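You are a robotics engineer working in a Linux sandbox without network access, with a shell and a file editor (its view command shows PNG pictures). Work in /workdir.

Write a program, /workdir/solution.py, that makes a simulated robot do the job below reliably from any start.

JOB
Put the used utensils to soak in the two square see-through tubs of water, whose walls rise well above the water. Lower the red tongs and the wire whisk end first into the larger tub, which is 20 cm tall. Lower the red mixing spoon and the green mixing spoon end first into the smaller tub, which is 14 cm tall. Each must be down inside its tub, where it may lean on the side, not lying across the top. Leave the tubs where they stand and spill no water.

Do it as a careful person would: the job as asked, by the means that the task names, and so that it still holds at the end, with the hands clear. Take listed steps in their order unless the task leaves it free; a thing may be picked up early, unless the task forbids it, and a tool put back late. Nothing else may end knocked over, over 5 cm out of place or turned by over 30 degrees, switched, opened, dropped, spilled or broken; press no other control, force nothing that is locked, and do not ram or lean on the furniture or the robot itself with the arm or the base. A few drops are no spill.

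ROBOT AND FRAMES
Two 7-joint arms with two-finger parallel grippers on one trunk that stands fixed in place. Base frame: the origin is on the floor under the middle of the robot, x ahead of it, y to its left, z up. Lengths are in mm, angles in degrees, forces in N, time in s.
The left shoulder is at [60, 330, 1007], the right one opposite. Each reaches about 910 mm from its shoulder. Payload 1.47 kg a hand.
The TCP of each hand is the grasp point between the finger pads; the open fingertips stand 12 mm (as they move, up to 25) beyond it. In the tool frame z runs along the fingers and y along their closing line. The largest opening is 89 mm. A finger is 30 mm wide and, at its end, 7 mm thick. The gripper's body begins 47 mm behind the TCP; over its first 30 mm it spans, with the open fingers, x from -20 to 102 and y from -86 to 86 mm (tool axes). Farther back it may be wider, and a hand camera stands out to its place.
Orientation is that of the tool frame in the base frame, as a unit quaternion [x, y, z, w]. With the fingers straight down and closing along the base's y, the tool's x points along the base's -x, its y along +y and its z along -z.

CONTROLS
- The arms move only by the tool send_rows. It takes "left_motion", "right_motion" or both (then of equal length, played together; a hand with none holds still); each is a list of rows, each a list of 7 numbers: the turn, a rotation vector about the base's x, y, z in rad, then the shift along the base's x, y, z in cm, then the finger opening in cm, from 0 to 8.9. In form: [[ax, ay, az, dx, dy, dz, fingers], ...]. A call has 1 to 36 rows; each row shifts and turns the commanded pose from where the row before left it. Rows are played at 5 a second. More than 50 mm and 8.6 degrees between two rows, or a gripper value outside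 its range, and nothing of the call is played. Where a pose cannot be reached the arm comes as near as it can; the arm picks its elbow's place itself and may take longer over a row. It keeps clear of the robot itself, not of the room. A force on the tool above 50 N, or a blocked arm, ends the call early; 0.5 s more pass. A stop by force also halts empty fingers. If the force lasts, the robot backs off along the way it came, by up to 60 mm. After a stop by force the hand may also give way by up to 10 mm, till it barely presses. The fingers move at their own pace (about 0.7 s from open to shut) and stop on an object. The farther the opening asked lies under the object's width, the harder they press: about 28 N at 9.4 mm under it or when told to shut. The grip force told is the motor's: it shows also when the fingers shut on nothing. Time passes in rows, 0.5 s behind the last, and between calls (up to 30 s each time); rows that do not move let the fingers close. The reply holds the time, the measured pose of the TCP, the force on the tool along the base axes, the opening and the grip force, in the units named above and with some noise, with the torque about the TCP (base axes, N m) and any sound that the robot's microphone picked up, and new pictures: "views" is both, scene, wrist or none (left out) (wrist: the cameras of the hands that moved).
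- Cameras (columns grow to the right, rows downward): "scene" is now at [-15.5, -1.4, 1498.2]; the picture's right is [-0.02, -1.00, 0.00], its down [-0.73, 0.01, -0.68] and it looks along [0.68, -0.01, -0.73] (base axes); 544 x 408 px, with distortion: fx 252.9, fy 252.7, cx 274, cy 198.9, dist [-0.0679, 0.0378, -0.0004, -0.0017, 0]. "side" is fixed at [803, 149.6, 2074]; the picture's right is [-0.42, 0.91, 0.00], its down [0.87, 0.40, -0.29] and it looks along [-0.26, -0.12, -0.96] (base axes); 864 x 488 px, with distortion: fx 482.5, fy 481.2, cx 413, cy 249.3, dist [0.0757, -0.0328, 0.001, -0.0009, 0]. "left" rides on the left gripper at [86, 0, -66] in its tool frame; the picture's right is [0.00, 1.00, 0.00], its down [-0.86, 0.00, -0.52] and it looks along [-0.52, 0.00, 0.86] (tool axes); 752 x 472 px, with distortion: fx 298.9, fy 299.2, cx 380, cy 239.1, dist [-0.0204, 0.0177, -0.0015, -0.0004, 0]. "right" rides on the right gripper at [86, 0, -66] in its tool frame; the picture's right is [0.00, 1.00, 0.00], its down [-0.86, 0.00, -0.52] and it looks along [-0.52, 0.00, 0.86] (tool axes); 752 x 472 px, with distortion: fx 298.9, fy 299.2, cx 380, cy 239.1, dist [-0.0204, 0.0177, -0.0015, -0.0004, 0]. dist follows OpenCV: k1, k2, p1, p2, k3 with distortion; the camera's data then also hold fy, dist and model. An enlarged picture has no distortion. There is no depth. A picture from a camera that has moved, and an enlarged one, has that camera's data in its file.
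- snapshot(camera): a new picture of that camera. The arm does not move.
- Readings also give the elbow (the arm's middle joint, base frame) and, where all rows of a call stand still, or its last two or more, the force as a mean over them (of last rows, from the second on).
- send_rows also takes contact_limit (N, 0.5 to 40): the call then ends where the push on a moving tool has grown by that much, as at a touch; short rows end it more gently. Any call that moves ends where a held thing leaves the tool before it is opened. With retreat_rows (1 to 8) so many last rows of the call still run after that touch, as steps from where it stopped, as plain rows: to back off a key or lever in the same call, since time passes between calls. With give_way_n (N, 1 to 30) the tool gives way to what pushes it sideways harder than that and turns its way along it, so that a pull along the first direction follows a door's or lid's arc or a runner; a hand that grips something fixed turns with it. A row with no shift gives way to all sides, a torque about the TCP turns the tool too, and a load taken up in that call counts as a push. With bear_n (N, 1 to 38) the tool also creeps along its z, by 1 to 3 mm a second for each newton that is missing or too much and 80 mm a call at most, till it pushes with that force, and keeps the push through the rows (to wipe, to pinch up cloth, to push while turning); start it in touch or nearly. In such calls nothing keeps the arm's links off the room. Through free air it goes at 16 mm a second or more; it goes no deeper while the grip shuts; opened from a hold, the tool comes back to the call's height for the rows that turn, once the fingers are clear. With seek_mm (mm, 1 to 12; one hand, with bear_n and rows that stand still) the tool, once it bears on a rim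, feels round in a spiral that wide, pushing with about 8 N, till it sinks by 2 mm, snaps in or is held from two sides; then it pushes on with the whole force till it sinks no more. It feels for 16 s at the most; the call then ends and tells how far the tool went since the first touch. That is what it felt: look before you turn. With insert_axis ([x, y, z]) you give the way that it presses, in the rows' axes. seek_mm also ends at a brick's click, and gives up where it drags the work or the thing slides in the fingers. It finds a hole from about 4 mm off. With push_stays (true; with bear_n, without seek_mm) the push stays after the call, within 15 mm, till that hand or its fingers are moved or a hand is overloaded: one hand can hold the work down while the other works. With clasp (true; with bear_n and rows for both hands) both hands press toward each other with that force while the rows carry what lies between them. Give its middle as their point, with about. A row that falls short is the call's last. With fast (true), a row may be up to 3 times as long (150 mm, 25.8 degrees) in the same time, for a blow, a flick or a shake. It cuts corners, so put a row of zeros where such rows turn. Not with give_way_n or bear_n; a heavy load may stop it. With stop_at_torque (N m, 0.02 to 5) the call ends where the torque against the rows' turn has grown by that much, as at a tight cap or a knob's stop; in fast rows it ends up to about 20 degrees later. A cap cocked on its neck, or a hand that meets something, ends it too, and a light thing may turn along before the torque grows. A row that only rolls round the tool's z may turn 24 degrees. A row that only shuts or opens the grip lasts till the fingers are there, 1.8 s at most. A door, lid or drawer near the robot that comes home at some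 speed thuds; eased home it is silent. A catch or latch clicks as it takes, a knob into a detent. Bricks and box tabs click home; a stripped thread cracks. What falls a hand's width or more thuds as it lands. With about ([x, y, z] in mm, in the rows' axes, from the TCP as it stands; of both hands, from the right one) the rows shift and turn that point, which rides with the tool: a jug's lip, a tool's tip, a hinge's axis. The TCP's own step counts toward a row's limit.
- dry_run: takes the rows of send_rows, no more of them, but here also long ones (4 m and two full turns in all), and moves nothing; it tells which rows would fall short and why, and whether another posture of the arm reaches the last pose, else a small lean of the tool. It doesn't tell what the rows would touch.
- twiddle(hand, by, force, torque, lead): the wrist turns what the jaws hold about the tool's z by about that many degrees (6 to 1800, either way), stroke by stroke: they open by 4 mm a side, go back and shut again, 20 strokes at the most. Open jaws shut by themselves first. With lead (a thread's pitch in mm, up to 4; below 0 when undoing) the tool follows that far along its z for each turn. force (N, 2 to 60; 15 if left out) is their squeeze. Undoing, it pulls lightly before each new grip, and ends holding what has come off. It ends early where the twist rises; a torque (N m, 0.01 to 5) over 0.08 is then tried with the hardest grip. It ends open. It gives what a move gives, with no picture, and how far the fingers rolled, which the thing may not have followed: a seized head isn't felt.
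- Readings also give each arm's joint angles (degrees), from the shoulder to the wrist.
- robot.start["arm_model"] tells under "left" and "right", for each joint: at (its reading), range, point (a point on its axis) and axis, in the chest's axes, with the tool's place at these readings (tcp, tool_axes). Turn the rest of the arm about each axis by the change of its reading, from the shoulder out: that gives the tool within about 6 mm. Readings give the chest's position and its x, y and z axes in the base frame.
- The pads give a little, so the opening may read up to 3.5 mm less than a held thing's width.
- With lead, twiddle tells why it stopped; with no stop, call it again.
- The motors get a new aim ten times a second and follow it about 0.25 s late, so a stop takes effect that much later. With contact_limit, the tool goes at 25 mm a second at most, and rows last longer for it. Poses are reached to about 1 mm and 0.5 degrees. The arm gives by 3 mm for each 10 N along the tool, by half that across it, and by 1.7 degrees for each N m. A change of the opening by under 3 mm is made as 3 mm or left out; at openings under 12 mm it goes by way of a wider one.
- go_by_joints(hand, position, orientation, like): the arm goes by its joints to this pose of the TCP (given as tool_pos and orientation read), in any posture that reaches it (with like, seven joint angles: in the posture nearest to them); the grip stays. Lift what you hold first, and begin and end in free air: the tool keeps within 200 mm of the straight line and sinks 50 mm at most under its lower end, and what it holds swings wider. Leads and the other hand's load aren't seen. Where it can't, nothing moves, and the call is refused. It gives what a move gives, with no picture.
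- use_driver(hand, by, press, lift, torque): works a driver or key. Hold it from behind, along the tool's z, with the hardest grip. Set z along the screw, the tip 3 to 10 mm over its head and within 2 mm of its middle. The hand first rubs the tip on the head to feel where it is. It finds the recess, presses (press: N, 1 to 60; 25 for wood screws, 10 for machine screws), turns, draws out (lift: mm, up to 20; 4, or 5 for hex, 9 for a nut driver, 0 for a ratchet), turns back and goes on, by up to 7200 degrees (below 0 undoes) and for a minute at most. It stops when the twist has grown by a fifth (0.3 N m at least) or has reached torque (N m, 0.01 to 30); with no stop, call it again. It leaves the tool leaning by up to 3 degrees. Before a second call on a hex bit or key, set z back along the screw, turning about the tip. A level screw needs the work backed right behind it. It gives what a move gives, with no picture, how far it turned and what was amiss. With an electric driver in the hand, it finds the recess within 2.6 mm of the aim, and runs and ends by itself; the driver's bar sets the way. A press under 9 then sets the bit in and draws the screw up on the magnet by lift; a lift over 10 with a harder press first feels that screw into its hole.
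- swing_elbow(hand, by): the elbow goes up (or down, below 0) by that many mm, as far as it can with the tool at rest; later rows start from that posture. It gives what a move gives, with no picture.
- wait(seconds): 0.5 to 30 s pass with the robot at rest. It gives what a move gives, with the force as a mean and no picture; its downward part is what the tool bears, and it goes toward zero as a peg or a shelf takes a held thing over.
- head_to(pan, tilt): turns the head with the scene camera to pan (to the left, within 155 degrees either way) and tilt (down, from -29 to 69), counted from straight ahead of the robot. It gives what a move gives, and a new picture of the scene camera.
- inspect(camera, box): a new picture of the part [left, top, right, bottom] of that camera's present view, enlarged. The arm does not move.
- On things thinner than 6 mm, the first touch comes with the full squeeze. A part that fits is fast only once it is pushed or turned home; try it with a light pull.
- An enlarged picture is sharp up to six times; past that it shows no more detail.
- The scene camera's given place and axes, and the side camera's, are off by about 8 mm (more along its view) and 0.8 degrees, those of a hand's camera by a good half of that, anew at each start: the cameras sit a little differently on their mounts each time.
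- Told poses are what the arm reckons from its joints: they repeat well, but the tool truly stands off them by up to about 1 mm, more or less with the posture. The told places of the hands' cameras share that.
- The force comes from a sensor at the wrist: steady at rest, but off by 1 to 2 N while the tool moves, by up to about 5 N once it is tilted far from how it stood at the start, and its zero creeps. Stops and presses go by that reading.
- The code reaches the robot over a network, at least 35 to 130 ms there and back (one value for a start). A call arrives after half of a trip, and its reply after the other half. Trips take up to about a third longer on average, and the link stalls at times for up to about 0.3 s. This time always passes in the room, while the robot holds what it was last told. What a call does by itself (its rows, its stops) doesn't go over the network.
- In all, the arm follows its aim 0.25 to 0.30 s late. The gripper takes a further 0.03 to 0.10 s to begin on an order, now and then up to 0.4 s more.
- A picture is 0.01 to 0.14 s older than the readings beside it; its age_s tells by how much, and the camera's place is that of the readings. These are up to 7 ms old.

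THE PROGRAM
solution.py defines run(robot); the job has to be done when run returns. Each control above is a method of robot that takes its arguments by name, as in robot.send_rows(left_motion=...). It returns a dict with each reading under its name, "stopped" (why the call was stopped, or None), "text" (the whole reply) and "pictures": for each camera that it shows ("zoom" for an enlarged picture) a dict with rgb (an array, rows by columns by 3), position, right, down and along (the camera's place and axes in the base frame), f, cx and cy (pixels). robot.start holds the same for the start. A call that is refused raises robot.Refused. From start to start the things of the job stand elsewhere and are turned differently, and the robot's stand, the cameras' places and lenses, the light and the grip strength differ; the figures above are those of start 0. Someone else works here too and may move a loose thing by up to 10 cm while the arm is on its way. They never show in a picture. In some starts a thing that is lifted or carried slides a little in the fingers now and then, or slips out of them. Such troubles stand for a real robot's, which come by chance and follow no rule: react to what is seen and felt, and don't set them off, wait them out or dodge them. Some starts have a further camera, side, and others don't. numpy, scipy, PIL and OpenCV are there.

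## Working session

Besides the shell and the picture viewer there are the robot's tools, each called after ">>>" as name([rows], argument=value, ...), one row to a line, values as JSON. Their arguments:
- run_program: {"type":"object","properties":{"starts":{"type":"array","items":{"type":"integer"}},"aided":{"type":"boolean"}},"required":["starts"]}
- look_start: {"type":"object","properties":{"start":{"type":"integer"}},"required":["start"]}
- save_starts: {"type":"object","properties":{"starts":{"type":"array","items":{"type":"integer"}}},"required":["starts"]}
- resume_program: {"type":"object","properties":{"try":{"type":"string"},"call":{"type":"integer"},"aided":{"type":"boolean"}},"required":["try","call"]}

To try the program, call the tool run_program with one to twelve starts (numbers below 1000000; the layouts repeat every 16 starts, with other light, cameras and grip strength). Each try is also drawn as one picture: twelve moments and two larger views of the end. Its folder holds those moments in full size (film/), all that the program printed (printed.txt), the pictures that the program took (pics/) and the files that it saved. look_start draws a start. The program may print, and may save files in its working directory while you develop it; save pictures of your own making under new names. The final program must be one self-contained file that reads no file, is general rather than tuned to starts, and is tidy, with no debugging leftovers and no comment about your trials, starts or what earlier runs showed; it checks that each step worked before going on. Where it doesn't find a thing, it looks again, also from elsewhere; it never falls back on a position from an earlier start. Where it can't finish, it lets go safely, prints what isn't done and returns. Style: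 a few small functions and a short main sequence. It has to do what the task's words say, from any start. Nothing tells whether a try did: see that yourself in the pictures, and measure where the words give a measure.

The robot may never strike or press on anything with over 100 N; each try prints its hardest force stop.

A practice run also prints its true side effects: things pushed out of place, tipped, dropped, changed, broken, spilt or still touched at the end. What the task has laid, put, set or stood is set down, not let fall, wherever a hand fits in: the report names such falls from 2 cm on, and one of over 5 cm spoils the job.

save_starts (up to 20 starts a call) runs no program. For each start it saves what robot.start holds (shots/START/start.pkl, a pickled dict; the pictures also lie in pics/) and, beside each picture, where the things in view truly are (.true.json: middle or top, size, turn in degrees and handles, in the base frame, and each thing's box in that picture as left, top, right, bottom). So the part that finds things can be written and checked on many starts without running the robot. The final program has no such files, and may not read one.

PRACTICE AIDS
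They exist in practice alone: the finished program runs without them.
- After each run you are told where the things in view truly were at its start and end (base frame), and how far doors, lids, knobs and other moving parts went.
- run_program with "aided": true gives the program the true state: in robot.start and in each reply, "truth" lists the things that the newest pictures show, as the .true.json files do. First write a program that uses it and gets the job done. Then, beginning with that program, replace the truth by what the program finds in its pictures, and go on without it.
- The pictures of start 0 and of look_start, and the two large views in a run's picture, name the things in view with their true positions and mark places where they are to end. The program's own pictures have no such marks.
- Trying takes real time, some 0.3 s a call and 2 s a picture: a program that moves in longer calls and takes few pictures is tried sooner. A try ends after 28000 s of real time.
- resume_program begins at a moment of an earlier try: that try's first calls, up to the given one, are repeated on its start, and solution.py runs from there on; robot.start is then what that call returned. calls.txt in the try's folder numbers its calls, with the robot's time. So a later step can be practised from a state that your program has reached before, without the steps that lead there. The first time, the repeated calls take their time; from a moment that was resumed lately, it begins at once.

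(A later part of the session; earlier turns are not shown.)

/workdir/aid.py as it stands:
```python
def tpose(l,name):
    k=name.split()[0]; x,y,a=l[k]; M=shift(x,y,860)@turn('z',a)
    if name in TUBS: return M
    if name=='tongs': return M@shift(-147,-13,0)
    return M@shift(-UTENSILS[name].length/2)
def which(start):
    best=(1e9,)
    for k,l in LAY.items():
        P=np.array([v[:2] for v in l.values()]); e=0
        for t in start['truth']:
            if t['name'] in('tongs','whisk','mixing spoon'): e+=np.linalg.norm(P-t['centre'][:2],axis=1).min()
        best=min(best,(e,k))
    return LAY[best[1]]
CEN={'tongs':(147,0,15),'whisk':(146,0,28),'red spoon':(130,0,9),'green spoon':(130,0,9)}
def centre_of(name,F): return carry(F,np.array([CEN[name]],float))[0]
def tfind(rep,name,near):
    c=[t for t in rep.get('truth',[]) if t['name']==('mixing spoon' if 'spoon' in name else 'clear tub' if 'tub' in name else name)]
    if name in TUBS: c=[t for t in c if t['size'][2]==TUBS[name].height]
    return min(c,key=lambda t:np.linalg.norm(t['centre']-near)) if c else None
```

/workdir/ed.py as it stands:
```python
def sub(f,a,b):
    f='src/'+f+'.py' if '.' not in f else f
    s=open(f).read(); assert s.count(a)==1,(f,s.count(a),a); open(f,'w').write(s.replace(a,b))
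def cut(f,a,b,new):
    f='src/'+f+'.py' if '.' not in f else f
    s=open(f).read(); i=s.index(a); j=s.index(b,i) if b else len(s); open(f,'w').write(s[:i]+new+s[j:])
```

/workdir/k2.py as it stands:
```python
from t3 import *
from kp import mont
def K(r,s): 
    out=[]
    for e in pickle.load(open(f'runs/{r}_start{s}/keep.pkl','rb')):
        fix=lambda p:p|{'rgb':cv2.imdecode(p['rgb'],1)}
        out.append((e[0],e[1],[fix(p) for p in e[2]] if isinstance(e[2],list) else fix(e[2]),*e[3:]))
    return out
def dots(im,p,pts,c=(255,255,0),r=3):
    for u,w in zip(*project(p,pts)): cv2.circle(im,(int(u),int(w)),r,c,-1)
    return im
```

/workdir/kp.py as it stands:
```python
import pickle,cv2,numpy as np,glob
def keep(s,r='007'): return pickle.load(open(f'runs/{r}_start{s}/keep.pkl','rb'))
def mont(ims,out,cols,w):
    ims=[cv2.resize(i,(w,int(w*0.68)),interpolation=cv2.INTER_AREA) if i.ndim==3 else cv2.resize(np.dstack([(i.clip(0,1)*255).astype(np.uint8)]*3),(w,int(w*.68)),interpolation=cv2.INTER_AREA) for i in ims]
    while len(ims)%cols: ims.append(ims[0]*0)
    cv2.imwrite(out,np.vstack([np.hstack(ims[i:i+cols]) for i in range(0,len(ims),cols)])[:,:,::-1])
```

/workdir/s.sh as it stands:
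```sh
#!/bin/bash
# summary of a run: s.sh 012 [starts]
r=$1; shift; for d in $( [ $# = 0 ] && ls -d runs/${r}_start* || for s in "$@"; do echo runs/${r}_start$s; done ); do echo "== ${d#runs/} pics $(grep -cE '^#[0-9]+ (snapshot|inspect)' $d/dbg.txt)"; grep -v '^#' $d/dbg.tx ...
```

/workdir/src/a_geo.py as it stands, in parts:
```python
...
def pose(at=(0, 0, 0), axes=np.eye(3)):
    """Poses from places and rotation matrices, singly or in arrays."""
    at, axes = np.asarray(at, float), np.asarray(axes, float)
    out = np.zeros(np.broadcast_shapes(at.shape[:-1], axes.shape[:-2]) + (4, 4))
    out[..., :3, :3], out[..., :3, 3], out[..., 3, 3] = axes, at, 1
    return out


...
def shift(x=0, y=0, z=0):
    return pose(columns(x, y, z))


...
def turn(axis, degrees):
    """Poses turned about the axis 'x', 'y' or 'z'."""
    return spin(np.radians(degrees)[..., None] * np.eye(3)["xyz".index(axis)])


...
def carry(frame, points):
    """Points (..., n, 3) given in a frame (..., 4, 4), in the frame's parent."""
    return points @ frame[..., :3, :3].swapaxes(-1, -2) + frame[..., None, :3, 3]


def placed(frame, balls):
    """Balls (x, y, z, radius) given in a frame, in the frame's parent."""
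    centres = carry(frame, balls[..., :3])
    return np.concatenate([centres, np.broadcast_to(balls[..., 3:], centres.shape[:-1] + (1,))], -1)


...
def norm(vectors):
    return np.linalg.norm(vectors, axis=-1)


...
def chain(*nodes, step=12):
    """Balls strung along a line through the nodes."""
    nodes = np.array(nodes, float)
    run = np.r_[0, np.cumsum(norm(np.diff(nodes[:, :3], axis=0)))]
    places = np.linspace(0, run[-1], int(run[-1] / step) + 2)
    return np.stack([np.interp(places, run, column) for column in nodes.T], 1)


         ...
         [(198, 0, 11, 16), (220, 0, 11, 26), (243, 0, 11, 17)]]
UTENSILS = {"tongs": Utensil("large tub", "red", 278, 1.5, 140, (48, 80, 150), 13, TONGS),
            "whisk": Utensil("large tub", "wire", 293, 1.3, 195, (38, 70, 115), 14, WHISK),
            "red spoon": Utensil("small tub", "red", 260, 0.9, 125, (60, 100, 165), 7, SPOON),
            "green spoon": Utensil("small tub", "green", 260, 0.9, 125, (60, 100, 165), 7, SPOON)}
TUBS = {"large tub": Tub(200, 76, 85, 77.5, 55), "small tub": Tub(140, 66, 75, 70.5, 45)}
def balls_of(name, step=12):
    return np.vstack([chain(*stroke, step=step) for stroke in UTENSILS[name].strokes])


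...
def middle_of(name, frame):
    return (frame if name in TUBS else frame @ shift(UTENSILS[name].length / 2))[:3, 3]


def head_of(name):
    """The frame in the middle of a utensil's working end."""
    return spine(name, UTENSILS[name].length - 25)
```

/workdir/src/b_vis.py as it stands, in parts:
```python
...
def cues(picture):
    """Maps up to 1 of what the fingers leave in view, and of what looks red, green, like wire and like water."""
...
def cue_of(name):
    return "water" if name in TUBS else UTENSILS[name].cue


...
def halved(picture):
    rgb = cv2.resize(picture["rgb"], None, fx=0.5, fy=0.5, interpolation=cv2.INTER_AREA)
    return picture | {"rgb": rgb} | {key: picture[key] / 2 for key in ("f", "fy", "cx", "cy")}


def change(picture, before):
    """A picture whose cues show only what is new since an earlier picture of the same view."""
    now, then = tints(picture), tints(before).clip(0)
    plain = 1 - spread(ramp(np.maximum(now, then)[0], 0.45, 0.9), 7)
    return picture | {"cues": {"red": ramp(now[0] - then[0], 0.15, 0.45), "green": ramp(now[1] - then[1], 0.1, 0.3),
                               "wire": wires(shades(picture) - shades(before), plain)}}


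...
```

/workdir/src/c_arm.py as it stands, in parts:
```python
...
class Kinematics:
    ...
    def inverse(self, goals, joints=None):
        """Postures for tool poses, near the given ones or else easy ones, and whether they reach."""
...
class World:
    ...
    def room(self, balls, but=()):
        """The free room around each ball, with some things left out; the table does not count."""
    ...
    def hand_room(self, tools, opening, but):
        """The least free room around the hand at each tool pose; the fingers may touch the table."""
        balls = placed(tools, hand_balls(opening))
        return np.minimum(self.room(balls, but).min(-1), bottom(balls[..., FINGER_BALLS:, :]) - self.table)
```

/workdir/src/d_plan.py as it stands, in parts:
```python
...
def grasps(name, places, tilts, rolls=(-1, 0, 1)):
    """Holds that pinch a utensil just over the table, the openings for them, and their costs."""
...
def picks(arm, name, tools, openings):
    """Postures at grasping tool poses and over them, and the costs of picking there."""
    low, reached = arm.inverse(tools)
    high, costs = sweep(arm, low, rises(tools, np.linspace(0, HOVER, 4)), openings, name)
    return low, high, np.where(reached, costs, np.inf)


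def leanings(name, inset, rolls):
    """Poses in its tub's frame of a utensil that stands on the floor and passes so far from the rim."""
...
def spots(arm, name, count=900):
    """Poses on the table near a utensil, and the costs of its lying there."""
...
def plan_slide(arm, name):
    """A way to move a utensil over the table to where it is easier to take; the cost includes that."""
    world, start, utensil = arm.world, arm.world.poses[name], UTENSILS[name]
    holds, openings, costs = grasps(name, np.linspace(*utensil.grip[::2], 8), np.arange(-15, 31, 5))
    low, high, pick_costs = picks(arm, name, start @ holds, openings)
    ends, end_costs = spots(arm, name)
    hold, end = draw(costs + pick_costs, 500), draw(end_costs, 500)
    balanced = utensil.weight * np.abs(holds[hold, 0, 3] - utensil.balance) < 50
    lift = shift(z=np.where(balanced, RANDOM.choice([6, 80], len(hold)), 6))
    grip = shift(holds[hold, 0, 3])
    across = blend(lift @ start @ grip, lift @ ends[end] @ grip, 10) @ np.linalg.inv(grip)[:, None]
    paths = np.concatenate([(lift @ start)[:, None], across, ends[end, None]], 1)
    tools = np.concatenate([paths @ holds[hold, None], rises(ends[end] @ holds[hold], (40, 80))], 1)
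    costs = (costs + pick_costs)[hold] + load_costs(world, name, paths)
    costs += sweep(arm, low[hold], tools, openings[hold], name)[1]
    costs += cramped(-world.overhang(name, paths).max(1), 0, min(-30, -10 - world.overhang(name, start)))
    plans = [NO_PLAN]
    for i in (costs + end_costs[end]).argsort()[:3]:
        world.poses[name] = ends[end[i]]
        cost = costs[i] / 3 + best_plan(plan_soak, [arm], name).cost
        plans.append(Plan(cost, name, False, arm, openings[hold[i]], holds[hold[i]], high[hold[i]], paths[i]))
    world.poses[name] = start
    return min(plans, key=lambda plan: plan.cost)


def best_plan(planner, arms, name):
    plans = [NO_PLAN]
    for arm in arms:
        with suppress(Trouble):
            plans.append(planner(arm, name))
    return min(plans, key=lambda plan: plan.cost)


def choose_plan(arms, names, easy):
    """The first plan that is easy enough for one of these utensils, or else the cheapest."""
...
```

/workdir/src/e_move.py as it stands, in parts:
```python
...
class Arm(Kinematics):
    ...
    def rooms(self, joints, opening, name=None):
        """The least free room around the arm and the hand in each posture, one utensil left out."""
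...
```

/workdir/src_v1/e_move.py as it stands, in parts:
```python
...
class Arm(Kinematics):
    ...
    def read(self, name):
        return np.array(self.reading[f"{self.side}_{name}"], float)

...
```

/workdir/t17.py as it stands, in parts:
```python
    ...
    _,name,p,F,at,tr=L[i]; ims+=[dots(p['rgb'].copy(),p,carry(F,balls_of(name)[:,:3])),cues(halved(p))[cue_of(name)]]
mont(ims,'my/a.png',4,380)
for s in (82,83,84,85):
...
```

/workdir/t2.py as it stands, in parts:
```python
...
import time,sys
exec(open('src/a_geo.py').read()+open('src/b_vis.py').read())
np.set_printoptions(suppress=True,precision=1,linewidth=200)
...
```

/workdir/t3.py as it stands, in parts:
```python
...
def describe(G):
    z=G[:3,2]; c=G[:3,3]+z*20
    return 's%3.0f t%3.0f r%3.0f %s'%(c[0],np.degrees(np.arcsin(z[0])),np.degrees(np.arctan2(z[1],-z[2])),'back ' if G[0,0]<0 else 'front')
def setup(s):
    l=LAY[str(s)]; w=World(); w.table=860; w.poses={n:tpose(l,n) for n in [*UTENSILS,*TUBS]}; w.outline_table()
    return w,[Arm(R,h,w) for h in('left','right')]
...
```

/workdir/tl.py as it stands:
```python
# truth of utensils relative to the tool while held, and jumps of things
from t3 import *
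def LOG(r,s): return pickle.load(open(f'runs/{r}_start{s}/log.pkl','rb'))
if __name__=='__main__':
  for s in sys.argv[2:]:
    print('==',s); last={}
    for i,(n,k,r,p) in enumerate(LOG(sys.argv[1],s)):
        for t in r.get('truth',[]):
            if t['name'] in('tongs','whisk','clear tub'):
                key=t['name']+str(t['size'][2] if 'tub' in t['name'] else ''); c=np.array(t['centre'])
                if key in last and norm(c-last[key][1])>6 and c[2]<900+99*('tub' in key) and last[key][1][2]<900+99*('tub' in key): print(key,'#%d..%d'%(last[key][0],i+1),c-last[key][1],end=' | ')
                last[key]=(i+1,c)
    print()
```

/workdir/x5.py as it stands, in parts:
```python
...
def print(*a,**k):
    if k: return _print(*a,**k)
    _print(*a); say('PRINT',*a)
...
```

>>> run_program(starts=[86,87,88,89,90,91,92,93,94,95,96,97], aided=true)

```text
start 86: the program ran to its end; ended at 452 s after 212 calls; force stops 0; side effects: none; picture: runs/013_start86/film.png
truly, at the start (base frame, mm): tongs middle [493.0, 120.0, 875.0], turned 80.0 degrees; whisk middle [806.0, 365.0, 888.0], turned 88.0 degrees; mixing spoon middle [560.0, -290.0, 869.0], turned 0.0 degrees; mixing spoon middle [578.0, -434.0, 869.0], turned 168.0 degrees
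truly, at the end (base frame, mm): tongs middle [643.0, 107.0, 997.0], turned -87.0 degrees; whisk middle [606.0, 36.0, 1002.0], turned 7.0 degrees; mixing spoon middle [782.0, -221.0, 952.0], turned -27.0 degrees; mixing spoon middle [834.0, -233.0, 955.0], turned 152.0 degrees
All four utensils are soaking.

start 87: the program ran to its end; ended at 499 s after 234 calls; force stops 0; side effects: none; picture: runs/013_start87/film.png
truly, at the start (base frame, mm): tongs middle [662.0, 232.0, 875.0], turned -176.0 degrees; whisk middle [715.0, 404.0, 888.0], turned 20.0 degrees; mixing spoon middle [561.0, -275.0, 869.0], turned 1.0 degrees; mixing spoon middle [782.0, -385.0, 869.0], turned 13.0 degrees; clear tub middle [496.0, 91.0, 960.0], turned 3.0 degrees
truly, at the end (base frame, mm): tongs middle [464.0, 67.0, 999.0], turned -133.0 degrees; whisk middle [510.0, 119.0, 988.0], turned -77.0 degrees; mixing spoon middle [631.0, -73.0, 955.0], turned -150.0 degrees; mixing spoon middle [609.0, -125.0, 957.0], turned 66.0 degrees
there is no way down into the tub
All four utensils are soaking.

start 88: the program ran to its end; ended at 558 s after 292 calls; force stops 0; side effects: none; picture: runs/013_start88/film.png
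truly, at the start (base frame, mm): tongs middle [663.0, 343.0, 875.0], turned -6.0 degrees; whisk middle [687.0, 481.0, 888.0], turned -161.0 degrees; mixing spoon middle [668.0, -215.0, 869.0], turned -4.0 degrees; mixing spoon middle [664.0, -320.0, 869.0], turned -163.0 degrees
truly, at the end (base frame, mm): tongs middle [590.0, 109.0, 1001.0], turned -9.0 degrees; whisk middle [659.0, 211.0, 1007.0], turned -105.0 degrees; mixing spoon middle [613.0, -76.0, 958.0], turned 83.0 degrees; mixing spoon middle [648.0, -33.0, 951.0], turned -129.0 degrees
the left hand did not get there: stopped in row 9 (left hand): the held thing left the tool; the commanded pose is now the measured one
the right hand did not get there: stopped in row 4 (right hand): the held thing left the tool; the commanded pose is now the measured one
the right hand did not get there: stopped in row 5 (right hand): the held thing left the tool; the commanded pose is now the measured one
the right hand did not get there: stopped in row 12 (right hand): the held thing left the tool; the commanded pose is now the measured one
All four utensils are soaking.

start 89: the program ran to its end; ended at 316 s after 167 calls; force stops 0; side effects: none; picture: runs/013_start89/film.png
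truly, at the start (base frame, mm): tongs middle [595.0, 224.0, 875.0], turned 0.0 degrees; whisk middle [712.0, 333.0, 888.0], turned -10.0 degrees; mixing spoon middle [736.0, -248.0, 869.0], turned 91.0 degrees; mixing spoon middle [592.0, -453.0, 869.0], turned 18.0 degrees; clear tub middle [596.0, 83.0, 960.0], turned 163.0 degrees
truly, at the end (base frame, mm): tongs middle [612.0, 19.0, 999.0], turned 70.0 degrees; whisk middle [771.0, 180.0, 884.0], turned 52.0 degrees; mixing spoon middle [582.0, -169.0, 953.0], turned 134.0 degrees; mixing spoon middle [576.0, -189.0, 956.0], turned 133.0 degrees
the left hand did not get there: stopped in row 35 (left hand): the held thing left the tool; the commanded pose is now the measured one
All four utensils are soaking.

start 90: the program ran to its end; ended at 784 s after 431 calls; force stops 0; side effects: none; picture: runs/013_start90/film.png
truly, at the start (base frame, mm): tongs middle [652.0, 233.0, 875.0], turned 3.0 degrees; whisk middle [653.0, 533.0, 888.0], turned 36.0 degrees; mixing spoon middle [512.0, -344.0, 869.0], turned 174.0 degrees; mixing spoon middle [533.0, -474.0, 869.0], turned -3.0 degrees; clear tub middle [478.0, 78.0, 960.0], turned -82.0 degrees
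truly, at the end (base frame, mm): tongs middle [663.0, 291.0, 875.0], turned -27.0 degrees; whisk middle [653.0, 533.0, 888.0], turned 36.0 degrees; mixing spoon middle [588.0, -175.0, 956.0], turned -83.0 degrees; mixing spoon middle [583.0, -219.0, 952.0], turned 111.0 degrees
the handle of the tongs is not where it was
the handle of the tongs is not where it was
the handle of the tongs is not where it was
the handle of the tongs is not where it was
the handle of the tongs is not where it was
the handle of the tongs is not where it was
the handle of the tongs is not where it was
the handle of the tongs is not where it was
the handle of the tongs is not where it was
the handle of the tongs is not where it was
the handle of the tongs is not where it was
Not seen in their tubs: tongs, whisk

start 91: the program ran to its end; ended at 481 s after 224 calls; force stops 0; side effects: none; picture: runs/013_start91/film.png
truly, at the start (base frame, mm): tongs middle [652.0, 264.0, 875.0], turned 5.0 degrees; whisk middle [592.0, 477.0, 888.0], turned 84.0 degrees; mixing spoon middle [514.0, -221.0, 869.0], turned -3.0 degrees; mixing spoon middle [455.0, -361.0, 869.0], turned 160.0 degrees; clear tub middle [511.0, 106.0, 960.0], turned 14.0 degrees
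truly, at the end (base frame, mm): tongs middle [559.0, 116.0, 998.0], turned -173.0 degrees; whisk middle [475.0, 104.0, 1009.0], turned 38.0 degrees; mixing spoon middle [605.0, -121.0, 956.0], turned 116.0 degrees; mixing spoon middle [554.0, -95.0, 958.0], turned -15.0 degrees
the handle of the tongs is not where it was
All four utensils are soaking.

start 92: the program ran to its end; ended at 512 s after 250 calls; force stops 0; side effects: none; picture: runs/013_start92/film.png
truly, at the start (base frame, mm): tongs middle [645.0, 274.0, 875.0], turned 0.0 degrees; whisk middle [645.0, 400.0, 888.0], turned -156.0 degrees; mixing spoon middle [589.0, -253.0, 869.0], turned -171.0 degrees; mixing spoon middle [690.0, -386.0, 869.0], turned 24.0 degrees
truly, at the end (base frame, mm): tongs middle [798.0, 55.0, 998.0], turned 152.0 degrees; whisk middle [750.0, 59.0, 1009.0], turned 125.0 degrees; mixing spoon middle [842.0, -147.0, 951.0], turned 71.0 degrees; mixing spoon middle [791.0, -123.0, 980.0], turned 29.0 degrees
there is no way down into the tub
All four utensils are soaking.

start 93: the program ran to its end; ended at 464 s after 246 calls; force stops 0; side effects: none; picture: runs/013_start93/film.png
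truly, at the start (base frame, mm): tongs middle [587.0, 309.0, 875.0], turned -172.0 degrees; whisk middle [550.0, 645.0, 888.0], turned -98.0 degrees; mixing spoon middle [532.0, -80.0, 869.0], turned 85.0 degrees; mixing spoon middle [762.0, -303.0, 869.0], turned 177.0 degrees
truly, at the end (base frame, mm): tongs middle [760.0, 131.0, 1000.0], turned 126.0 degrees; whisk middle [709.0, 206.0, 1009.0], turned -89.0 degrees; mixing spoon middle [698.0, -58.0, 955.0], turned 124.0 degrees; mixing spoon middle [677.0, -73.0, 961.0], turned 141.0 degrees
All four utensils are soaking.

start 94: the program ran to its end; ended at 333 s after 166 calls; force stops 0; side effects: none; picture: runs/013_start94/film.png
truly, at the start (base frame, mm): tongs middle [535.0, 355.0, 875.0], turned 5.0 degrees; whisk middle [555.0, 607.0, 888.0], turned -68.0 degrees; mixing spoon middle [560.0, -190.0, 869.0], turned 0.0 degrees; mixing spoon middle [674.0, -262.0, 869.0], turned 177.0 degrees; clear tub middle [601.0, -33.0, 930.0], turned 90.0 degrees
truly, at the end (base frame, mm): tongs middle [632.0, 145.0, 998.0], turned 140.0 degrees; whisk middle [558.0, 212.0, 1000.0], turned -33.0 degrees; mixing spoon middle [573.0, -53.0, 955.0], turned 60.0 degrees; mixing spoon middle [615.0, -19.0, 951.0], turned -137.0 degrees
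All four utensils are soaking.

start 95: the program ran to its end; ended at 348 s after 173 calls; force stops 0; side effects: none; picture: runs/013_start95/film.png
truly, at the start (base frame, mm): tongs middle [624.0, 263.0, 875.0], turned 12.0 degrees; whisk middle [549.0, 592.0, 888.0], turned 150.0 degrees; mixing spoon middle [624.0, -244.0, 869.0], turned 0.0 degrees; mixing spoon middle [639.0, -388.0, 869.0], turned 28.0 degrees
truly, at the end (base frame, mm): tongs middle [667.0, 39.0, 997.0], turned 155.0 degrees; whisk middle [678.0, 143.0, 1008.0], turned -150.0 degrees; mixing spoon middle [774.0, -96.0, 960.0], turned -18.0 degrees; mixing spoon middle [825.0, -79.0, 952.0], turned -155.0 degrees
All four utensils are soaking.

start 96: the program ran to its end; ended at 466 s after 232 calls; force stops 0; side effects: none; picture: runs/013_start96/film.png
truly, at the start (base frame, mm): tongs middle [579.0, 345.0, 875.0], turned -99.0 degrees; whisk middle [818.0, 303.0, 888.0], turned -97.0 degrees; mixing spoon middle [614.0, -317.0, 869.0], turned 6.0 degrees; mixing spoon middle [506.0, -435.0, 868.0], turned 12.0 degrees; clear tub middle [516.0, 52.0, 960.0], turned -9.0 degrees
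truly, at the end (base frame, mm): tongs middle [542.0, 76.0, 989.0], turned -106.0 degrees; whisk middle [493.0, 110.0, 1009.0], turned -71.0 degrees; mixing spoon middle [810.0, -153.0, 957.0], turned 38.0 degrees; mixing spoon middle [864.0, -180.0, 957.0], turned 171.0 degrees
the handle of the whisk is not where it was
All four utensils are soaking.

start 97: the program ran to its end; ended at 547 s after 286 calls; force stops 0; side effects: none; picture: runs/013_start97/film.png
truly, at the start (base frame, mm): tongs middle [581.0, 178.0, 875.0], turned 109.0 degrees; whisk middle [599.0, 552.0, 888.0], turned -120.0 degrees; mixing spoon middle [671.0, -236.0, 869.0], turned -2.0 degrees; mixing spoon middle [599.0, -388.0, 869.0], turned -23.0 degrees; clear tub middle [535.0, -98.0, 930.0], turned -21.0 degrees
truly, at the end (base frame, mm): tongs middle [741.0, 106.0, 999.0], turned -32.0 degrees; whisk middle [782.0, 3.0, 1004.0], turned 89.0 degrees; mixing spoon middle [871.0, -45.0, 869.0], turned -171.0 degrees; mixing spoon middle [512.0, -104.0, 952.0], turned 21.0 degrees
the right hand did not get there: stopped in row 11 (right hand): the held thing left the tool; the commanded pose is now the measured one
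there is no way to do it
there is no way to do it
there is no way to do it
there is no way to do it
there is no way to do it
there is no way to do it
there is no way to do it
there is no way to do it
there is no way to do it
there is no way to do it
Not seen in their tubs: red spoon
```

```bash
cd /workdir && ./s.sh 013 | sed -E 's/ S \[[^]]*\]//g; s/the (left|right) hand did not get there: //; s/!! All four.*CPU/CPU/; s/CALIB //; s/lean //g; s/turn //g' | tr '\n' ' ' | sed 's/== /\n/g'
```

```text
013_start86 pics 64 858 858.1 | tongs left tub 1.9 s49 t25 r0 front | H 2 0 | DOWN +1  | True [44 19] |  whisk left 2.3 s116 t20 r-14 front | whisk left tub 2.0 s47 t25 r0 front | H 2 0 | DOWN +37  | H 6 0 | LOW 18 21 1 | H 6 0 | DOWN +4  | LIKE 0.47 | True [47 58] |  red right tub 0.7 s60 t15 r0 front | H 2 0 | DOWN -5  | LIKE 0.59 | True [25 22] |  green right tub 0.9 s60 t10 r0 back | H -2 0 | DOWN -4  | True [65 50] |  CPU 89 wall 1046 |  
013_start87 pics 69 863 857.6 | whisk left tub 1.8 s55 t30 r0 front | H 2 0 | DOWN -1  | True [67 76] |  tongs left 2.2 s136 t5 r0 back | tongs left tub 1.9 s49 t15 r0 back | H -4 0 | !! there is no way down into the tub | False [-15 -14] |  tongs left tub 2.4 s49 t30 r0 back | H 0 0 | DOWN -3  | LIKE -0.02 | True [ 49 -12] |  red right tub 0.8 s60 t15 r0 front | H 2 0 | DOWN -4  | True [68 45] |  green right tub 0.6 s59 t20 r0 back | H -2 0 | DOWN -0  | True [55 58] |  CPU 106 wall 1128 |  
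013_start88 pics 91 866 866.2 | tongs left tub 1.9 s49 t25 r0 front | LIKE 0.47 | H 2 5 | DOWN +5  | LIKE 0.19 | LIKE 0.38 | True [ 5 38] |  whisk left 2.0 s114 t-5 r0 back | whisk left tub 2.2 s55 t30 r0 back | !! stopped in row 9 (left hand): th | False [-15 11] |  whisk left tub 1.9 s55 t30 r0 back | H 0 0 | DOWN +4  | True [49 60] |  red right tub 0.6 s56 t35 r0 front | !! stopped in row 4 (right hand):  | False [-15 -14] |  red right tub 0.6 s56 t35 r0 front | !! stopped in row 5 (right hand):  | False [-15 -15] |  red right tub 0.5 s56 t35 r0 front | !! stopped in row 12 (right hand): | False [-15 -3] |  red right tub 1.2 s77 t35 r0 front | H 2 -0 | DOWN -12  | True [55 22] |  green right tub 0.9 s80 t0 r0 back | H -4 0 | DOWN -4  | LIKE 0.42 | True [66 42] |  CPU 94 wall 1181 |  
013_start89 pics 53 870 848.5 | tongs right tub 1.8 s49 t25 r0 back | H 2 0 | DOWN +8  | True [44 30] |  whisk left tub 1.9 s39 t25 r0 front | !! stopped in row 35 (left hand): t | True [59 -8] |  red right tub 1.3 s70 t15 r0 back | H -2 0 | DOWN -0  | True [72 56] |  green right tub 0.7 s69 t25 r0 back | H -8 0 | LOW 16 6 0 | H -10 0 | DOWN -1  | True [55 44] |  CPU 51 wall 786 |  
013_start90 pics 128 860 858.2 | tongs left 0.9 s121 t0 r0 front | tongs left tub 1.1 s49 t25 r0 back | !! the handle of the tongs is not where it was | False [-15 -15] |  tongs left tub 1.3 s58 t20 r0 back | !! the handle of the tongs is not where it was | False [-15 -15] |  tongs left tub 1.1 s50 t20 r0 back | !! the handle of the tongs is not where it was | False [-15 -15] |  tongs left tub 1.5 s50 t20 r0 back | !! the handle of the tongs is not where it was | False [-15 -15] |  tongs left tub 1.4 s57 t25 r0 back | !! the handle of the tongs is not where it was | False [-15 -15] |  tongs left tub 0.9 s57 t25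 r0 back | !! the handle of the tongs is not where it was | False [-15 -15] |  tongs left tub 1.4 s49 t10 r0 back | !! the handle of the tongs is not where it was | False [-15 -15] |  tongs left tub 1.1 s49 t25 r0 back | !! the handle of the tongs is not where it was | False [-15 -15] |  tongs left tub 0.9 s58 t20 r0 back | !! the handle of the tongs is not where it was | False [-15 -15] |  tongs left tub 1.3 s65 t25 r0 back | !! the handle of the tongs is not where it was | False [-15 -15] |  tongs left tub 0.8 s57 t25 r0 back | !! the handle of the tongs is not where it was | False [-15 -15] |  red right tub 1.7 s80 t0 r-7 back | H 2 0 | DOWN +1  | True [51 30] |  green right tub 0.8 s60 t15 r0 front | H 4 0 | LOW 13 11 0 | H 4 0 | DOWN -9  | LIKE 0.58 | True [67 72] |  !! Not seen in their tubs: tongs, whisk | CPU 170 wall 1596 |  
013_start91 pics 71 865 860.3 | tongs left 1.4 s120 t-5 r0 front | !! the handle of the tongs is not where it was | tongs left 1.1 s135 t0 r0 front | tongs left tub 1.0 s49 t30 r0 back | H 0 0 | DOWN +2  | True [ 1 24] |  whisk left tub 1.6 s55 t25 r0 back | H 0 0 | DOWN +5  | LIKE 0.28 | True [63 26] |  red left tub 0.3 s59 t20 r0 back | LIKE 0.59 | H -4 0 | LOW 31 19 0 | LIKE 0.59 | H -6 0 | DOWN -7  | LIKE 0.31 | True [64 34] |  green right tub 0.6 s69 t25 r0 back | H 4 0 | LOW 16 9 0 | H 4 0 | DOWN -2  | True [41 21] |  CPU 118 wall 1082 |  
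013_start92 pics 82 865 856.9 | tongs left 0.9 s151 t30 r0 front | tongs left tub 1.6 s57 t15 r0 back | H -0 0 | DOWN +4  | LIKE 0.59 | True [23 47] |  whisk left tub 3.8 s37 t-5 r0 back | H -6 0 | LOW 13 20 0 | H -4 0 | DOWN +6  | LIKE 0.34 | True [47 61] |  red right tub 0.3 s60 t10 r0 back | H -2 0 | DOWN -1  | True [55 54] |  green right tub 1.2 s59 t20 r0 back | H -2 0 | DOWN +46  | H -2 0 | LOW 13 5 1 | H -2 0 | DOWN +29  | H -4 0 | LOW 12 38 2 | H -8 0 | !! there is no way down into the tub | False [-15 -15] |  green right tub 1.0 s69 t20 r0 front | H 4 15 | LOW 13 26 0 | H 2 0 | DOWN -3  | LIKE 0.57 | True [54 24] |  CPU 141 wall 1254 |  
013_start93 pics 77 861 854.4 | tongs left tub 1.3 s49 t10 r0 back | H -4 0 | LOW 10 18 0 | H -4 0 | DOWN +3  | True [ 8 13] |  whisk left 2.0 s117 t15 r0 front | whisk left tub 2.0 s47 t15 r0 back | H -10 0 | LOW 10 20 0 | H -4 0 | LOW 9 3 0 | H -12 0 | LOW 11 13 0 | H -8 0 | LOW 9 16 0 | H -6 0 | DOWN -0  | True [42 61] |  red right tub 0.1 s69 t20 r0 back | H -2 0 | DOWN +2  | True [19 49] |  green right 1.1 s135 t-5 r-7 back | green right tub 0.4 s59 t20 r0 front | H 8 0 | LOW 14 16 0 | H 8 -5 | DOWN -4  | True [24 67] |  CPU 102 wall 1051 |  
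013_start94 pics 55 868 864.2 | tongs left tub 2.8 s49 t10 r0 back | H -0 0 | DOWN +7  | True [22 45] |  whisk left tub 1.7 s47 t25 r0 front | H -0 -40 | DOWN +2  | True [48 40] |  red left tub 0.3 s59 t20 r0 back | H 2 -0 | DOWN +1  | True [48 46] |  green right tub 1.1 s60 t-5 r0 back | H -2 0 | DOWN -0  | LIKE -0.12 | True [71 37] |  CPU 53 wall 849 |  
013_start95 pics 57 860 859.4 | tongs left tub 2.2 s49 t25 r0 back | LIKE 0.59 | H 0 -0 | DOWN +2  | LIKE 0.39 | True [18 41] |  whisk left tub 2.3 s39 t15 r0 back | H -4 0 | LOW 15 11 0 | H -6 0 | DOWN -1  | True [64 65] |  red left tub 0.6 s56 t35 r0 front | H 2 5 | DOWN -2  | LIKE -0.09 | True [21 25] |  green right tub 1.1 s60 t5 r0 back | H 2 -0 | DOWN +4  | True [56 36] |  CPU 62 wall 852 |  
013_start96 pics 71 867 863.2 | tongs left tub 1.1 s57 t25 r0 back | H -2 0 | DOWN +4  | True [33 0] |  whisk left 2.4 s116 t5 r14 front | whisk left tub 2.6 s47 t30 r0 front | !! the handle of the whisk is not where it was | False [  6 -11] |  whisk left tub 2.0 s39 t30 r0 back | H -4 0 | LOW 11 7 0 | H -4 0 | DOWN -3  | True [66 73] |  red right tub 0.4 s69 t25 r0 front | H 6 0 | LOW 16 9 0 | H 6 0 | DOWN -19  | True [26 40] |  green right tub 2.9 s70 t10 r7 back | H -2 0 | DOWN +1  | True [58 50] |  CPU 77 wall 1021 |  
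013_start97 pics 88 849 853.3 | tongs left 1.6 s151 t10 r0 back | tongs left tub 1.4 s49 t35 r0 front | H 0 0 | DOWN +4  | LIKE 0.55 | True [21 44] |  whisk left tub 3.1 s38 t10 r14 back | H -4 0 | LOW 10 5 0 | H -4 0 | DOWN +1  | True [63 74] |  red right tub 2.6 s80 t0 r7 back | !! stopped in row 11 (right hand): | False [ 18 -15] |  green right tub 0.5 s69 t25 r0 front | H -0 0 | DOWN -2  | True [55 34] |  !! there is no way to do it | !! there is no way to do it | !! there is no way to do it | !! there is no way to do it | !! there is no way to do it | !! there is no way to do it | !! there is no way to do it | !! there is no way to do it | !! there is no way to do it | !! there is no way to do it | !! Not seen in their tubs: red | CPU 177 wall 1420 |  
```

```bash
cd /workdir && cat > t18.py <<'E'
from k2 import *
ims=[]
def soak(s,i):
    _,name,P,F,tub,r,tr=[e for e in K('013',s) if e[0]=='soak'][i]
    for p,b in zip(P[:2],P[2:]):
        im=p['rgb'].copy(); c=cues(change(p,b))[cue_of(name)]; im[...,2]=np.maximum(im[...,2],c*160); ims.append(dots(im,p,carry(F,balls_of(name)[:,:3]),r=2))
soak(89,1); soak(92,4); soak(97,2)
L=[e for e in K('013',90) if e[0]=='lying']
for i in (1,):
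    _,name,p,F,at,tr=L[i]; ims+=[dots(p['rgb'].copy(),p,carry(F,balls_of(name)[:,:3])),cues(halved(p))[cue_of(name)]]
mont(ims,'my/a.png',4,480)
E
python3 t18.py; grep LOCATE runs/013_start97/dbg.txt | tail -4; python3 tl.py 013 91 94 96
```

```text
    LOCATE red spoon 1 score 0.88 shown 1.00 err 197 193 -169
    LOCATE small tub 1 score 0.68 shown 1.00 err -2 1 1
    LOCATE red spoon 1 score 0.88 shown 1.00 err 198 193 -169
    LOCATE small tub 1 score 0.65 shown 1.00 err 3 2 1
== 91
tongs #44..45 [ 57. -26.   0.] | tongs #69..70 [  1. -19.   0.] | tongs #70..71 [-32.  47.   5.] | tongs #72..73 [16. -3.  0.] | tongs #95..96 [-16.   2.   0.] | 
== 94
tongs #43..44 [  1. -19.   0.] | whisk #72..73 [-23.  59.   0.] | clear tub200.0 #88..89 [-10.   1.   0.] | 
== 96
tongs #49..50 [-16.   2.   0.] | whisk #85..86 [-64. -12.   6.] | whisk #87..88 [-7. -2. -2.] | whisk #104..105 [  4. -41.   0.] | whisk #105..106 [  3. -30.   0.] | 
```

View /workdir/my/a.png

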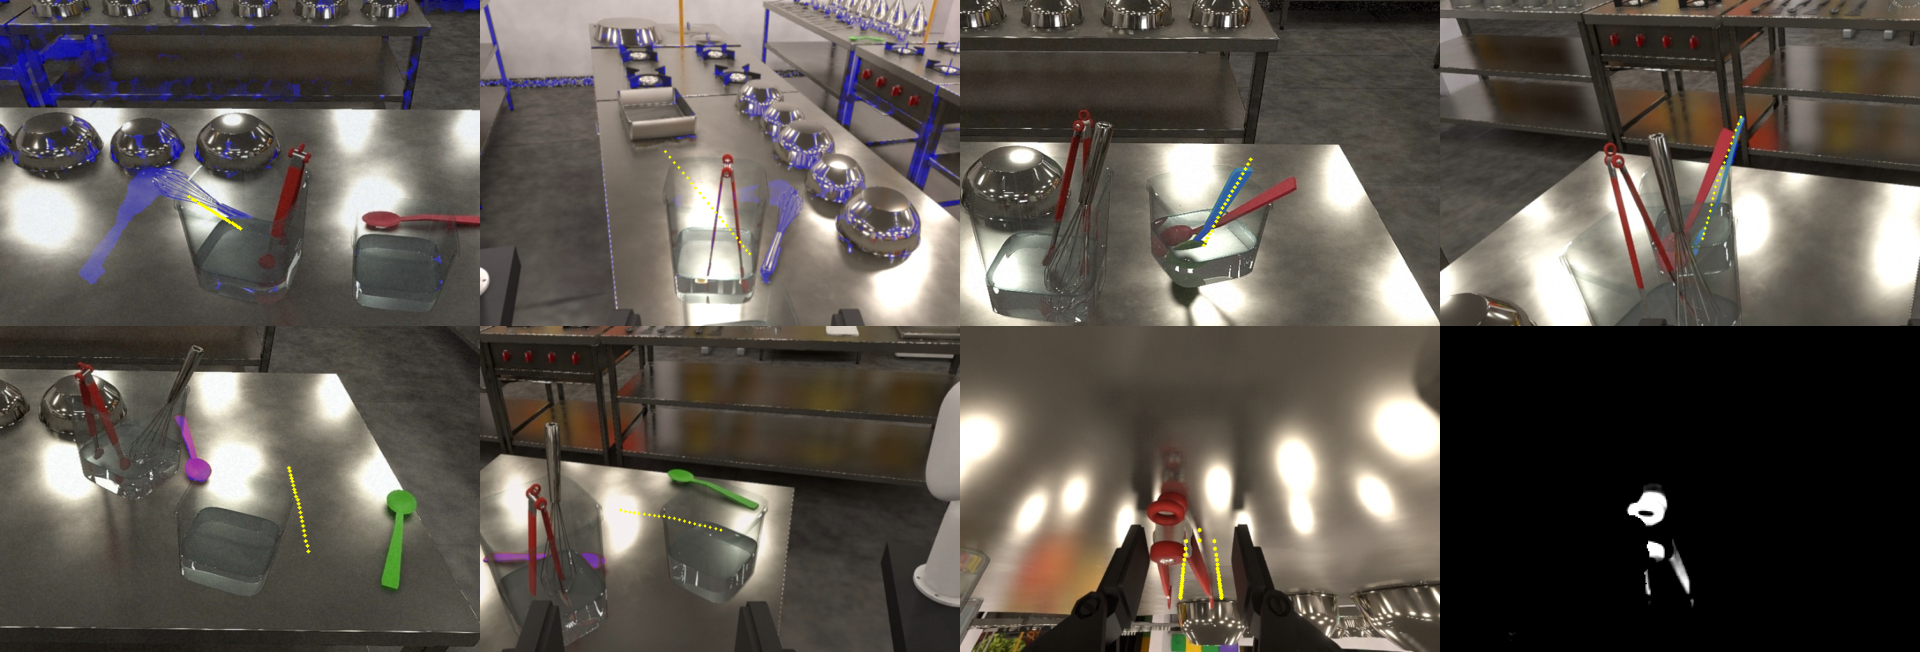

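```bash
cd /workdir && grep -E '^#(8[0-9]|9[01]) ' runs/013_start94/dbg.txt | cut -c1-150 | grep -v inspect; cat > t19.py <<'E'
from k2 import *
for s in (90,91,92,84):
  for e in [e for e in K('013' if s>85 else '012',s) if e[0]=='lying' and e[1]=='tongs'][:3]:
    _,name,p,F,at,tr=e; t=[t for t in tr if t['name']=='tongs'][0]; T=tpose({'tongs':[*t['centre'][:2],t['yaw']]},'tongs'); D=np.linalg.inv(T)@F
    print(s,D[:2,3],'%.1f'%np.degrees(np.arctan2(D[1,0],D[0,0])),t['size'],t['centre'],t['yaw'])
E
python3 t19.py; grep -B12 'no way down' runs/013_start87/dbg.txt | grep -E 'send_rows|HOLD' | cut -c1-170 | tail -3;  grep -B4 'no way down' runs/013_start92/dbg.txt | grep -E 'send_rows|HOLD' | cut -c1-170 | tail -3
```

```text
#80 send_rows left t=169.7 p=[542.6, 192.4, 1347.5] F=[1.3, -4.3, -0.9] T=[0.19, 0.11, 0.2] w=19.5/27.7 q=[-23, -21, 13, 107, 77, 68, 89]
#83 send_rows left t=178.3 p=[543.0, 191.8, 1167.1] F=[1.3, -4.9, -1.3] T=[0.16, 0.07, 0.24] w=19.5/28.2 q=[-21, -22, 15, 132, 89, 62, 63]
#84 send_rows left t=181.5 p=[542.6, 191.7, 1102.2] F=[1.0, -4.9, -1.1] T=[0.2, 0.08, 0.29] w=19.5/27.8 q=[-20, -18, 15, 137, 94, 60, 53]
#85 send_rows left t=185.2 p=[543.3, 191.8, 1075.8] F=[1.9, -5.1, 0.6] T=[0.25, 0.15, 0.22] w=19.5/27.9 q=[-19, -16, 15, 139, 96, 60, 48] STOP stopped
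#88 send_rows left t=187.0 p=[544.7, 193.2, 1080.4] F=[6.2, -3.9, 6.8] T=[0.15, 0.17, 0.21] w=49.7/0.1 q=[-19, -16, 15, 139, 96, 60, 48]
#89 send_rows left t=189.1 p=[503.8, 247.9, 1154.4] F=[1.3, -4.9, 0.4] T=[0.22, 0.08, 0.24] w=50.4/0.1 q=[-23, -27, 6, 138, 84, 70, 61]
#90 send_rows left t=190.3 p=[503.9, 247.8, 1154.1] F=[1.3, -5.0, 0.3] T=[0.22, 0.07, 0.25] w=50.4/0.1 q=[-23, -27, 6, 138, 84, 70, 61]
#91 send_rows left t=191.5 p=[494.5, 242.2, 1209.6] F=[1.5, -4.4, -0.5] T=[0.11, 0.03, 0.18] w=50.4/0.1 q=[-23, -30, 6, 133, 81, 72, 70]
90 [7. 4.] 0.3 [269.0, 45.0, 30.0] [652.0, 233.0, 875.0] 3.0
90 [3. 6.] -0.0 [269.0, 45.0, 30.0] [663.0, 291.0, 875.0] -27.0
90 [3. 6.] -0.0 [269.0, 45.0, 30.0] [663.0, 291.0, 875.0] -27.0
91 [-54.  26.] 0.1 [269.0, 45.0, 30.0] [709.0, 238.0, 875.0] 4.0
91 [ 0. -3.] -0.6 [269.0, 45.0, 30.0] [709.0, 238.0, 875.0] 4.0
91 [2. 2.] -0.9 [269.0, 45.0, 30.0] [694.0, 263.0, 875.0] -96.0
92 [ 3. -2.] -0.1 [269.0, 45.0, 30.0] [645.0, 274.0, 875.0] 0.0
92 [ 1. -4.] 0.0 [269.0, 45.0, 30.0] [649.0, 289.0, 875.0] 29.0
84 [ 0. -2.] -0.0 [269.0, 45.0, 30.0] [610.0, 260.0, 875.0] 13.0
84 [1. 0.] -0.1 [269.0, 45.0, 30.0] [639.0, 254.0, 875.0] -33.0
#107 send_rows left t=252.5 p=[672.7, 230.6, 1335.5] F=[0.0, 0.1, -1.8] T=[0.05, 0.0, -0.05] w=15.1/28.0 q=[39, 25, -15, 52, -61, 88, 87]
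#108 send_rows left t=255.5 p=[468.5, 134.9, 1335.1] F=[0.1, 0.1, -1.8] T=[0.05, 0.01, -0.02] w=15.1/28.3 q=[63, 27, -15, 47, -69, 129, 98]
    HOLD tongs swing -4 slide 0 S [-7. 31.] w 15.1
#199 send_rows right t=410.0 p=[868.8, -180.1, 1245.0] F=[2.2, 0.4, 0.0] T=[-0.06, 0.25, -0.03] w=20.5/28.2 q=[4, 41, 14, 46, -13, 31, 18]
    HOLD green spoon swing -8 slide 0 S [47. 39.] w 20.5
```

```bash
cd /workdir && cat > t20.py <<'E'
from t3 import *
def intub(w,name):
    F=w.poses[UTENSILS[name].tub]@leanings(name,10,[0,90]); c=w.room(placed(F,balls_of(name)),[name]+list(TUBS)).min(1)
    w.poses[name]=F[G.choice(np.flatnonzero(c>=min(0,c.max())))]
def case(k):
    global G
    G=np.random.default_rng(k); s=k%16; w,arms=setup(s); i=G.integers(4); names=list(UTENSILS); name=names[i]
    w.solids['clutter']=np.vstack([chain((990,y,870,70),(990,y+1,880,70)) for y in range(100,900,170)])
    for n in names[:i]: intub(w,n)
    while 1:
        a=(w.poses[name]@head_of(name))[:3,3]; b=w.poses[UTENSILS[name].tub][:3,3]; p=a+(b-a)*G.uniform(0,.8)+G.normal(0,30,3); p[2]=860
        F=pose(p)@turn('z',G.uniform(0,360))@shift(-UTENSILS[name].length*G.uniform(.6,1)); B=placed(F,balls_of(name))
        c=carry(F,np.array([[UTENSILS[name].balance-30,0,0],[UTENSILS[name].balance+30,0,0]]))
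        if w.room(B,[name]).min()>0 and c[:,0].min()>430 and c[:,1].min()>-500 and all(norm(B[:,:2]-w.poses[t][:2,3]).min()>70 for t in TUBS): break
    w.poses[name]=F; return w,arms,name
if __name__=='__main__':
  for k in eval(sys.argv[1]):
    w,arms,name=case(k); F=w.poses[name]; t0=time.time()
    try: p=choose_plan(arms,[name],3); o='%s %.1f'%('tub' if p.to_tub else 'slide',p.cost); c=p.cost
    except Trouble: o='NONE'; c=99
    print(k,name[:5],o,*((middle_of(name,F)[:2],'yaw %.0f'%np.degrees(np.arctan2(F[1,0],F[0,0])),'room %.0f/%.0f'%tuple(w.room(placed(F,balls_of(name))[sl],[name]).min() for sl in (slice(0,10),slice(None)))) if c>5 else ()),flush=True)
E
export OMP_NUM_THREADS=1 OPENBLAS_NUM_THREADS=1; (python3 t20.py 'range(0,40)' > my/o1 2>&1 &  python3 t20.py 'range(40,80)' > my/o2 2>&1; wait); cat my/o1 my/o2 | grep -E 'yaw|Error'; cat my/o1 my/o2 | wc -l
```

```text
14 tongs NONE [774. 268.] yaw 152 room 42/42
15 green NONE [ 905. -223.] yaw -160 room 86/65
25 red s NONE [ 841. -237.] yaw 127 room 193/121
36 whisk NONE [688. 174.] yaw 147 room 78/35
46 red s tub 5.2 [ 746. -113.] yaw -133 room 87/39
47 tongs NONE [649. 205.] yaw 9 room 3/3
54 whisk NONE [837. 476.] yaw -104 room 39/39
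55 green NONE [ 915. -234.] yaw -106 room 140/140
60 tongs NONE [852. 332.] yaw -167 room 3/3
80
```

```bash
cd /workdir && python3 - <<'E'
from ed import *
sub('d_plan','np.linspace(*utensil.grip[::2], 8), np.arange(-15, 31, 5))','np.linspace(*utensil.grip[::2], 12), np.arange(-45, 46, 7.5))')
sub('d_plan','''best_plan(plan_soak, [arm], name).cost''','''min(best_plan(plan_soak, [arm], name).cost, 10 + end_costs[end[i]])''')
sub('a_geo','(48, 80, 150)','(48, 80, 180)')
s=open('src/a_geo.py').read().replace('(60, 100, 165)','(60, 100, 175)'); open('src/a_geo.py','w').write(s)
E
cat > t21.py <<'E'
from t20 import *
for k in eval(sys.argv[1]):
    w,arms,name=case(k); u=UTENSILS[name]; o=[]
    for arm in arms:
        holds, op, c = grasps(name, np.linspace(*u.grip[::2], 12), np.arange(-45,46,7.5)); T=w.poses[name]@holds
        low,reached=arm.inverse(T); hr=w.hand_room(T,op,[name,arm.side]); ar=arm.rooms(low,op,name); pc=picks(arm,name,T,op)[2]
        p=best_plan(plan_slide,[arm],name)
        o.append('reach %d hand %d both %d arm %d pick %d spots %d cost %.1f %s'%(reached.sum(),(hr>9).sum(),(reached&(hr>9)).sum(),(reached&(ar>9)).sum(),np.isfinite(pc).sum(),len(spots(arm,name)[0]),p.cost,describe(p.hold) if p.arm else ''))
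    print(k,name[:5],*o,sep=' | ',flush=True)
E
export OMP_NUM_THREADS=1 OPENBLAS_NUM_THREADS=1; (python3 t21.py '[14,15,25,36]' > my/o1 2>&1 &  python3 t21.py '[47,54,55,60]' > my/o2 2>&1; wait); cat my/o1 my/o2
```

```text
14 | tongs | reach 396 hand 582 both 166 arm 48 pick 22 spots 3 cost 17.5 s156 t-15 r 13 back  | reach 0 hand 582 both 0 arm 0 pick 0 spots 3 cost inf 
15 | green | reach 0 hand 583 both 0 arm 0 pick 0 spots 24 cost inf  | reach 118 hand 583 both 46 arm 46 pick 22 spots 16 cost 3.1 s176 t-30 r  0 back 
25 | red s | reach 0 hand 792 both 0 arm 0 pick 0 spots 41 cost inf  | reach 108 hand 792 both 71 arm 37 pick 15 spots 32 cost inf 
36 | whisk | reach 459 hand 621 both 203 arm 1 pick 1 spots 174 cost 3.8 s114 t-22 r 14 back  | reach 0 hand 621 both 0 arm 0 pick 0 spots 163 cost inf 
47 | tongs | reach 741 hand 0 both 0 arm 0 pick 0 spots 99 cost inf  | reach 301 hand 0 both 0 arm 0 pick 0 spots 121 cost inf 
54 | whisk | reach 60 hand 733 both 48 arm 48 pick 48 spots 12 cost 3.9 s114 t-22 r 14 back  | reach 0 hand 733 both 0 arm 0 pick 0 spots 16 cost inf 
55 | green | reach 0 hand 792 both 0 arm 0 pick 0 spots 113 cost inf  | reach 0 hand 792 both 0 arm 0 pick 0 spots 108 cost inf 
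60 | tongs | reach 233 hand 407 both 167 arm 141 pick 94 spots 18 cost 5.0 s180 t-15 r 13 back  | reach 0 hand 407 both 0 arm 0 pick 0 spots 10 cost inf 
```

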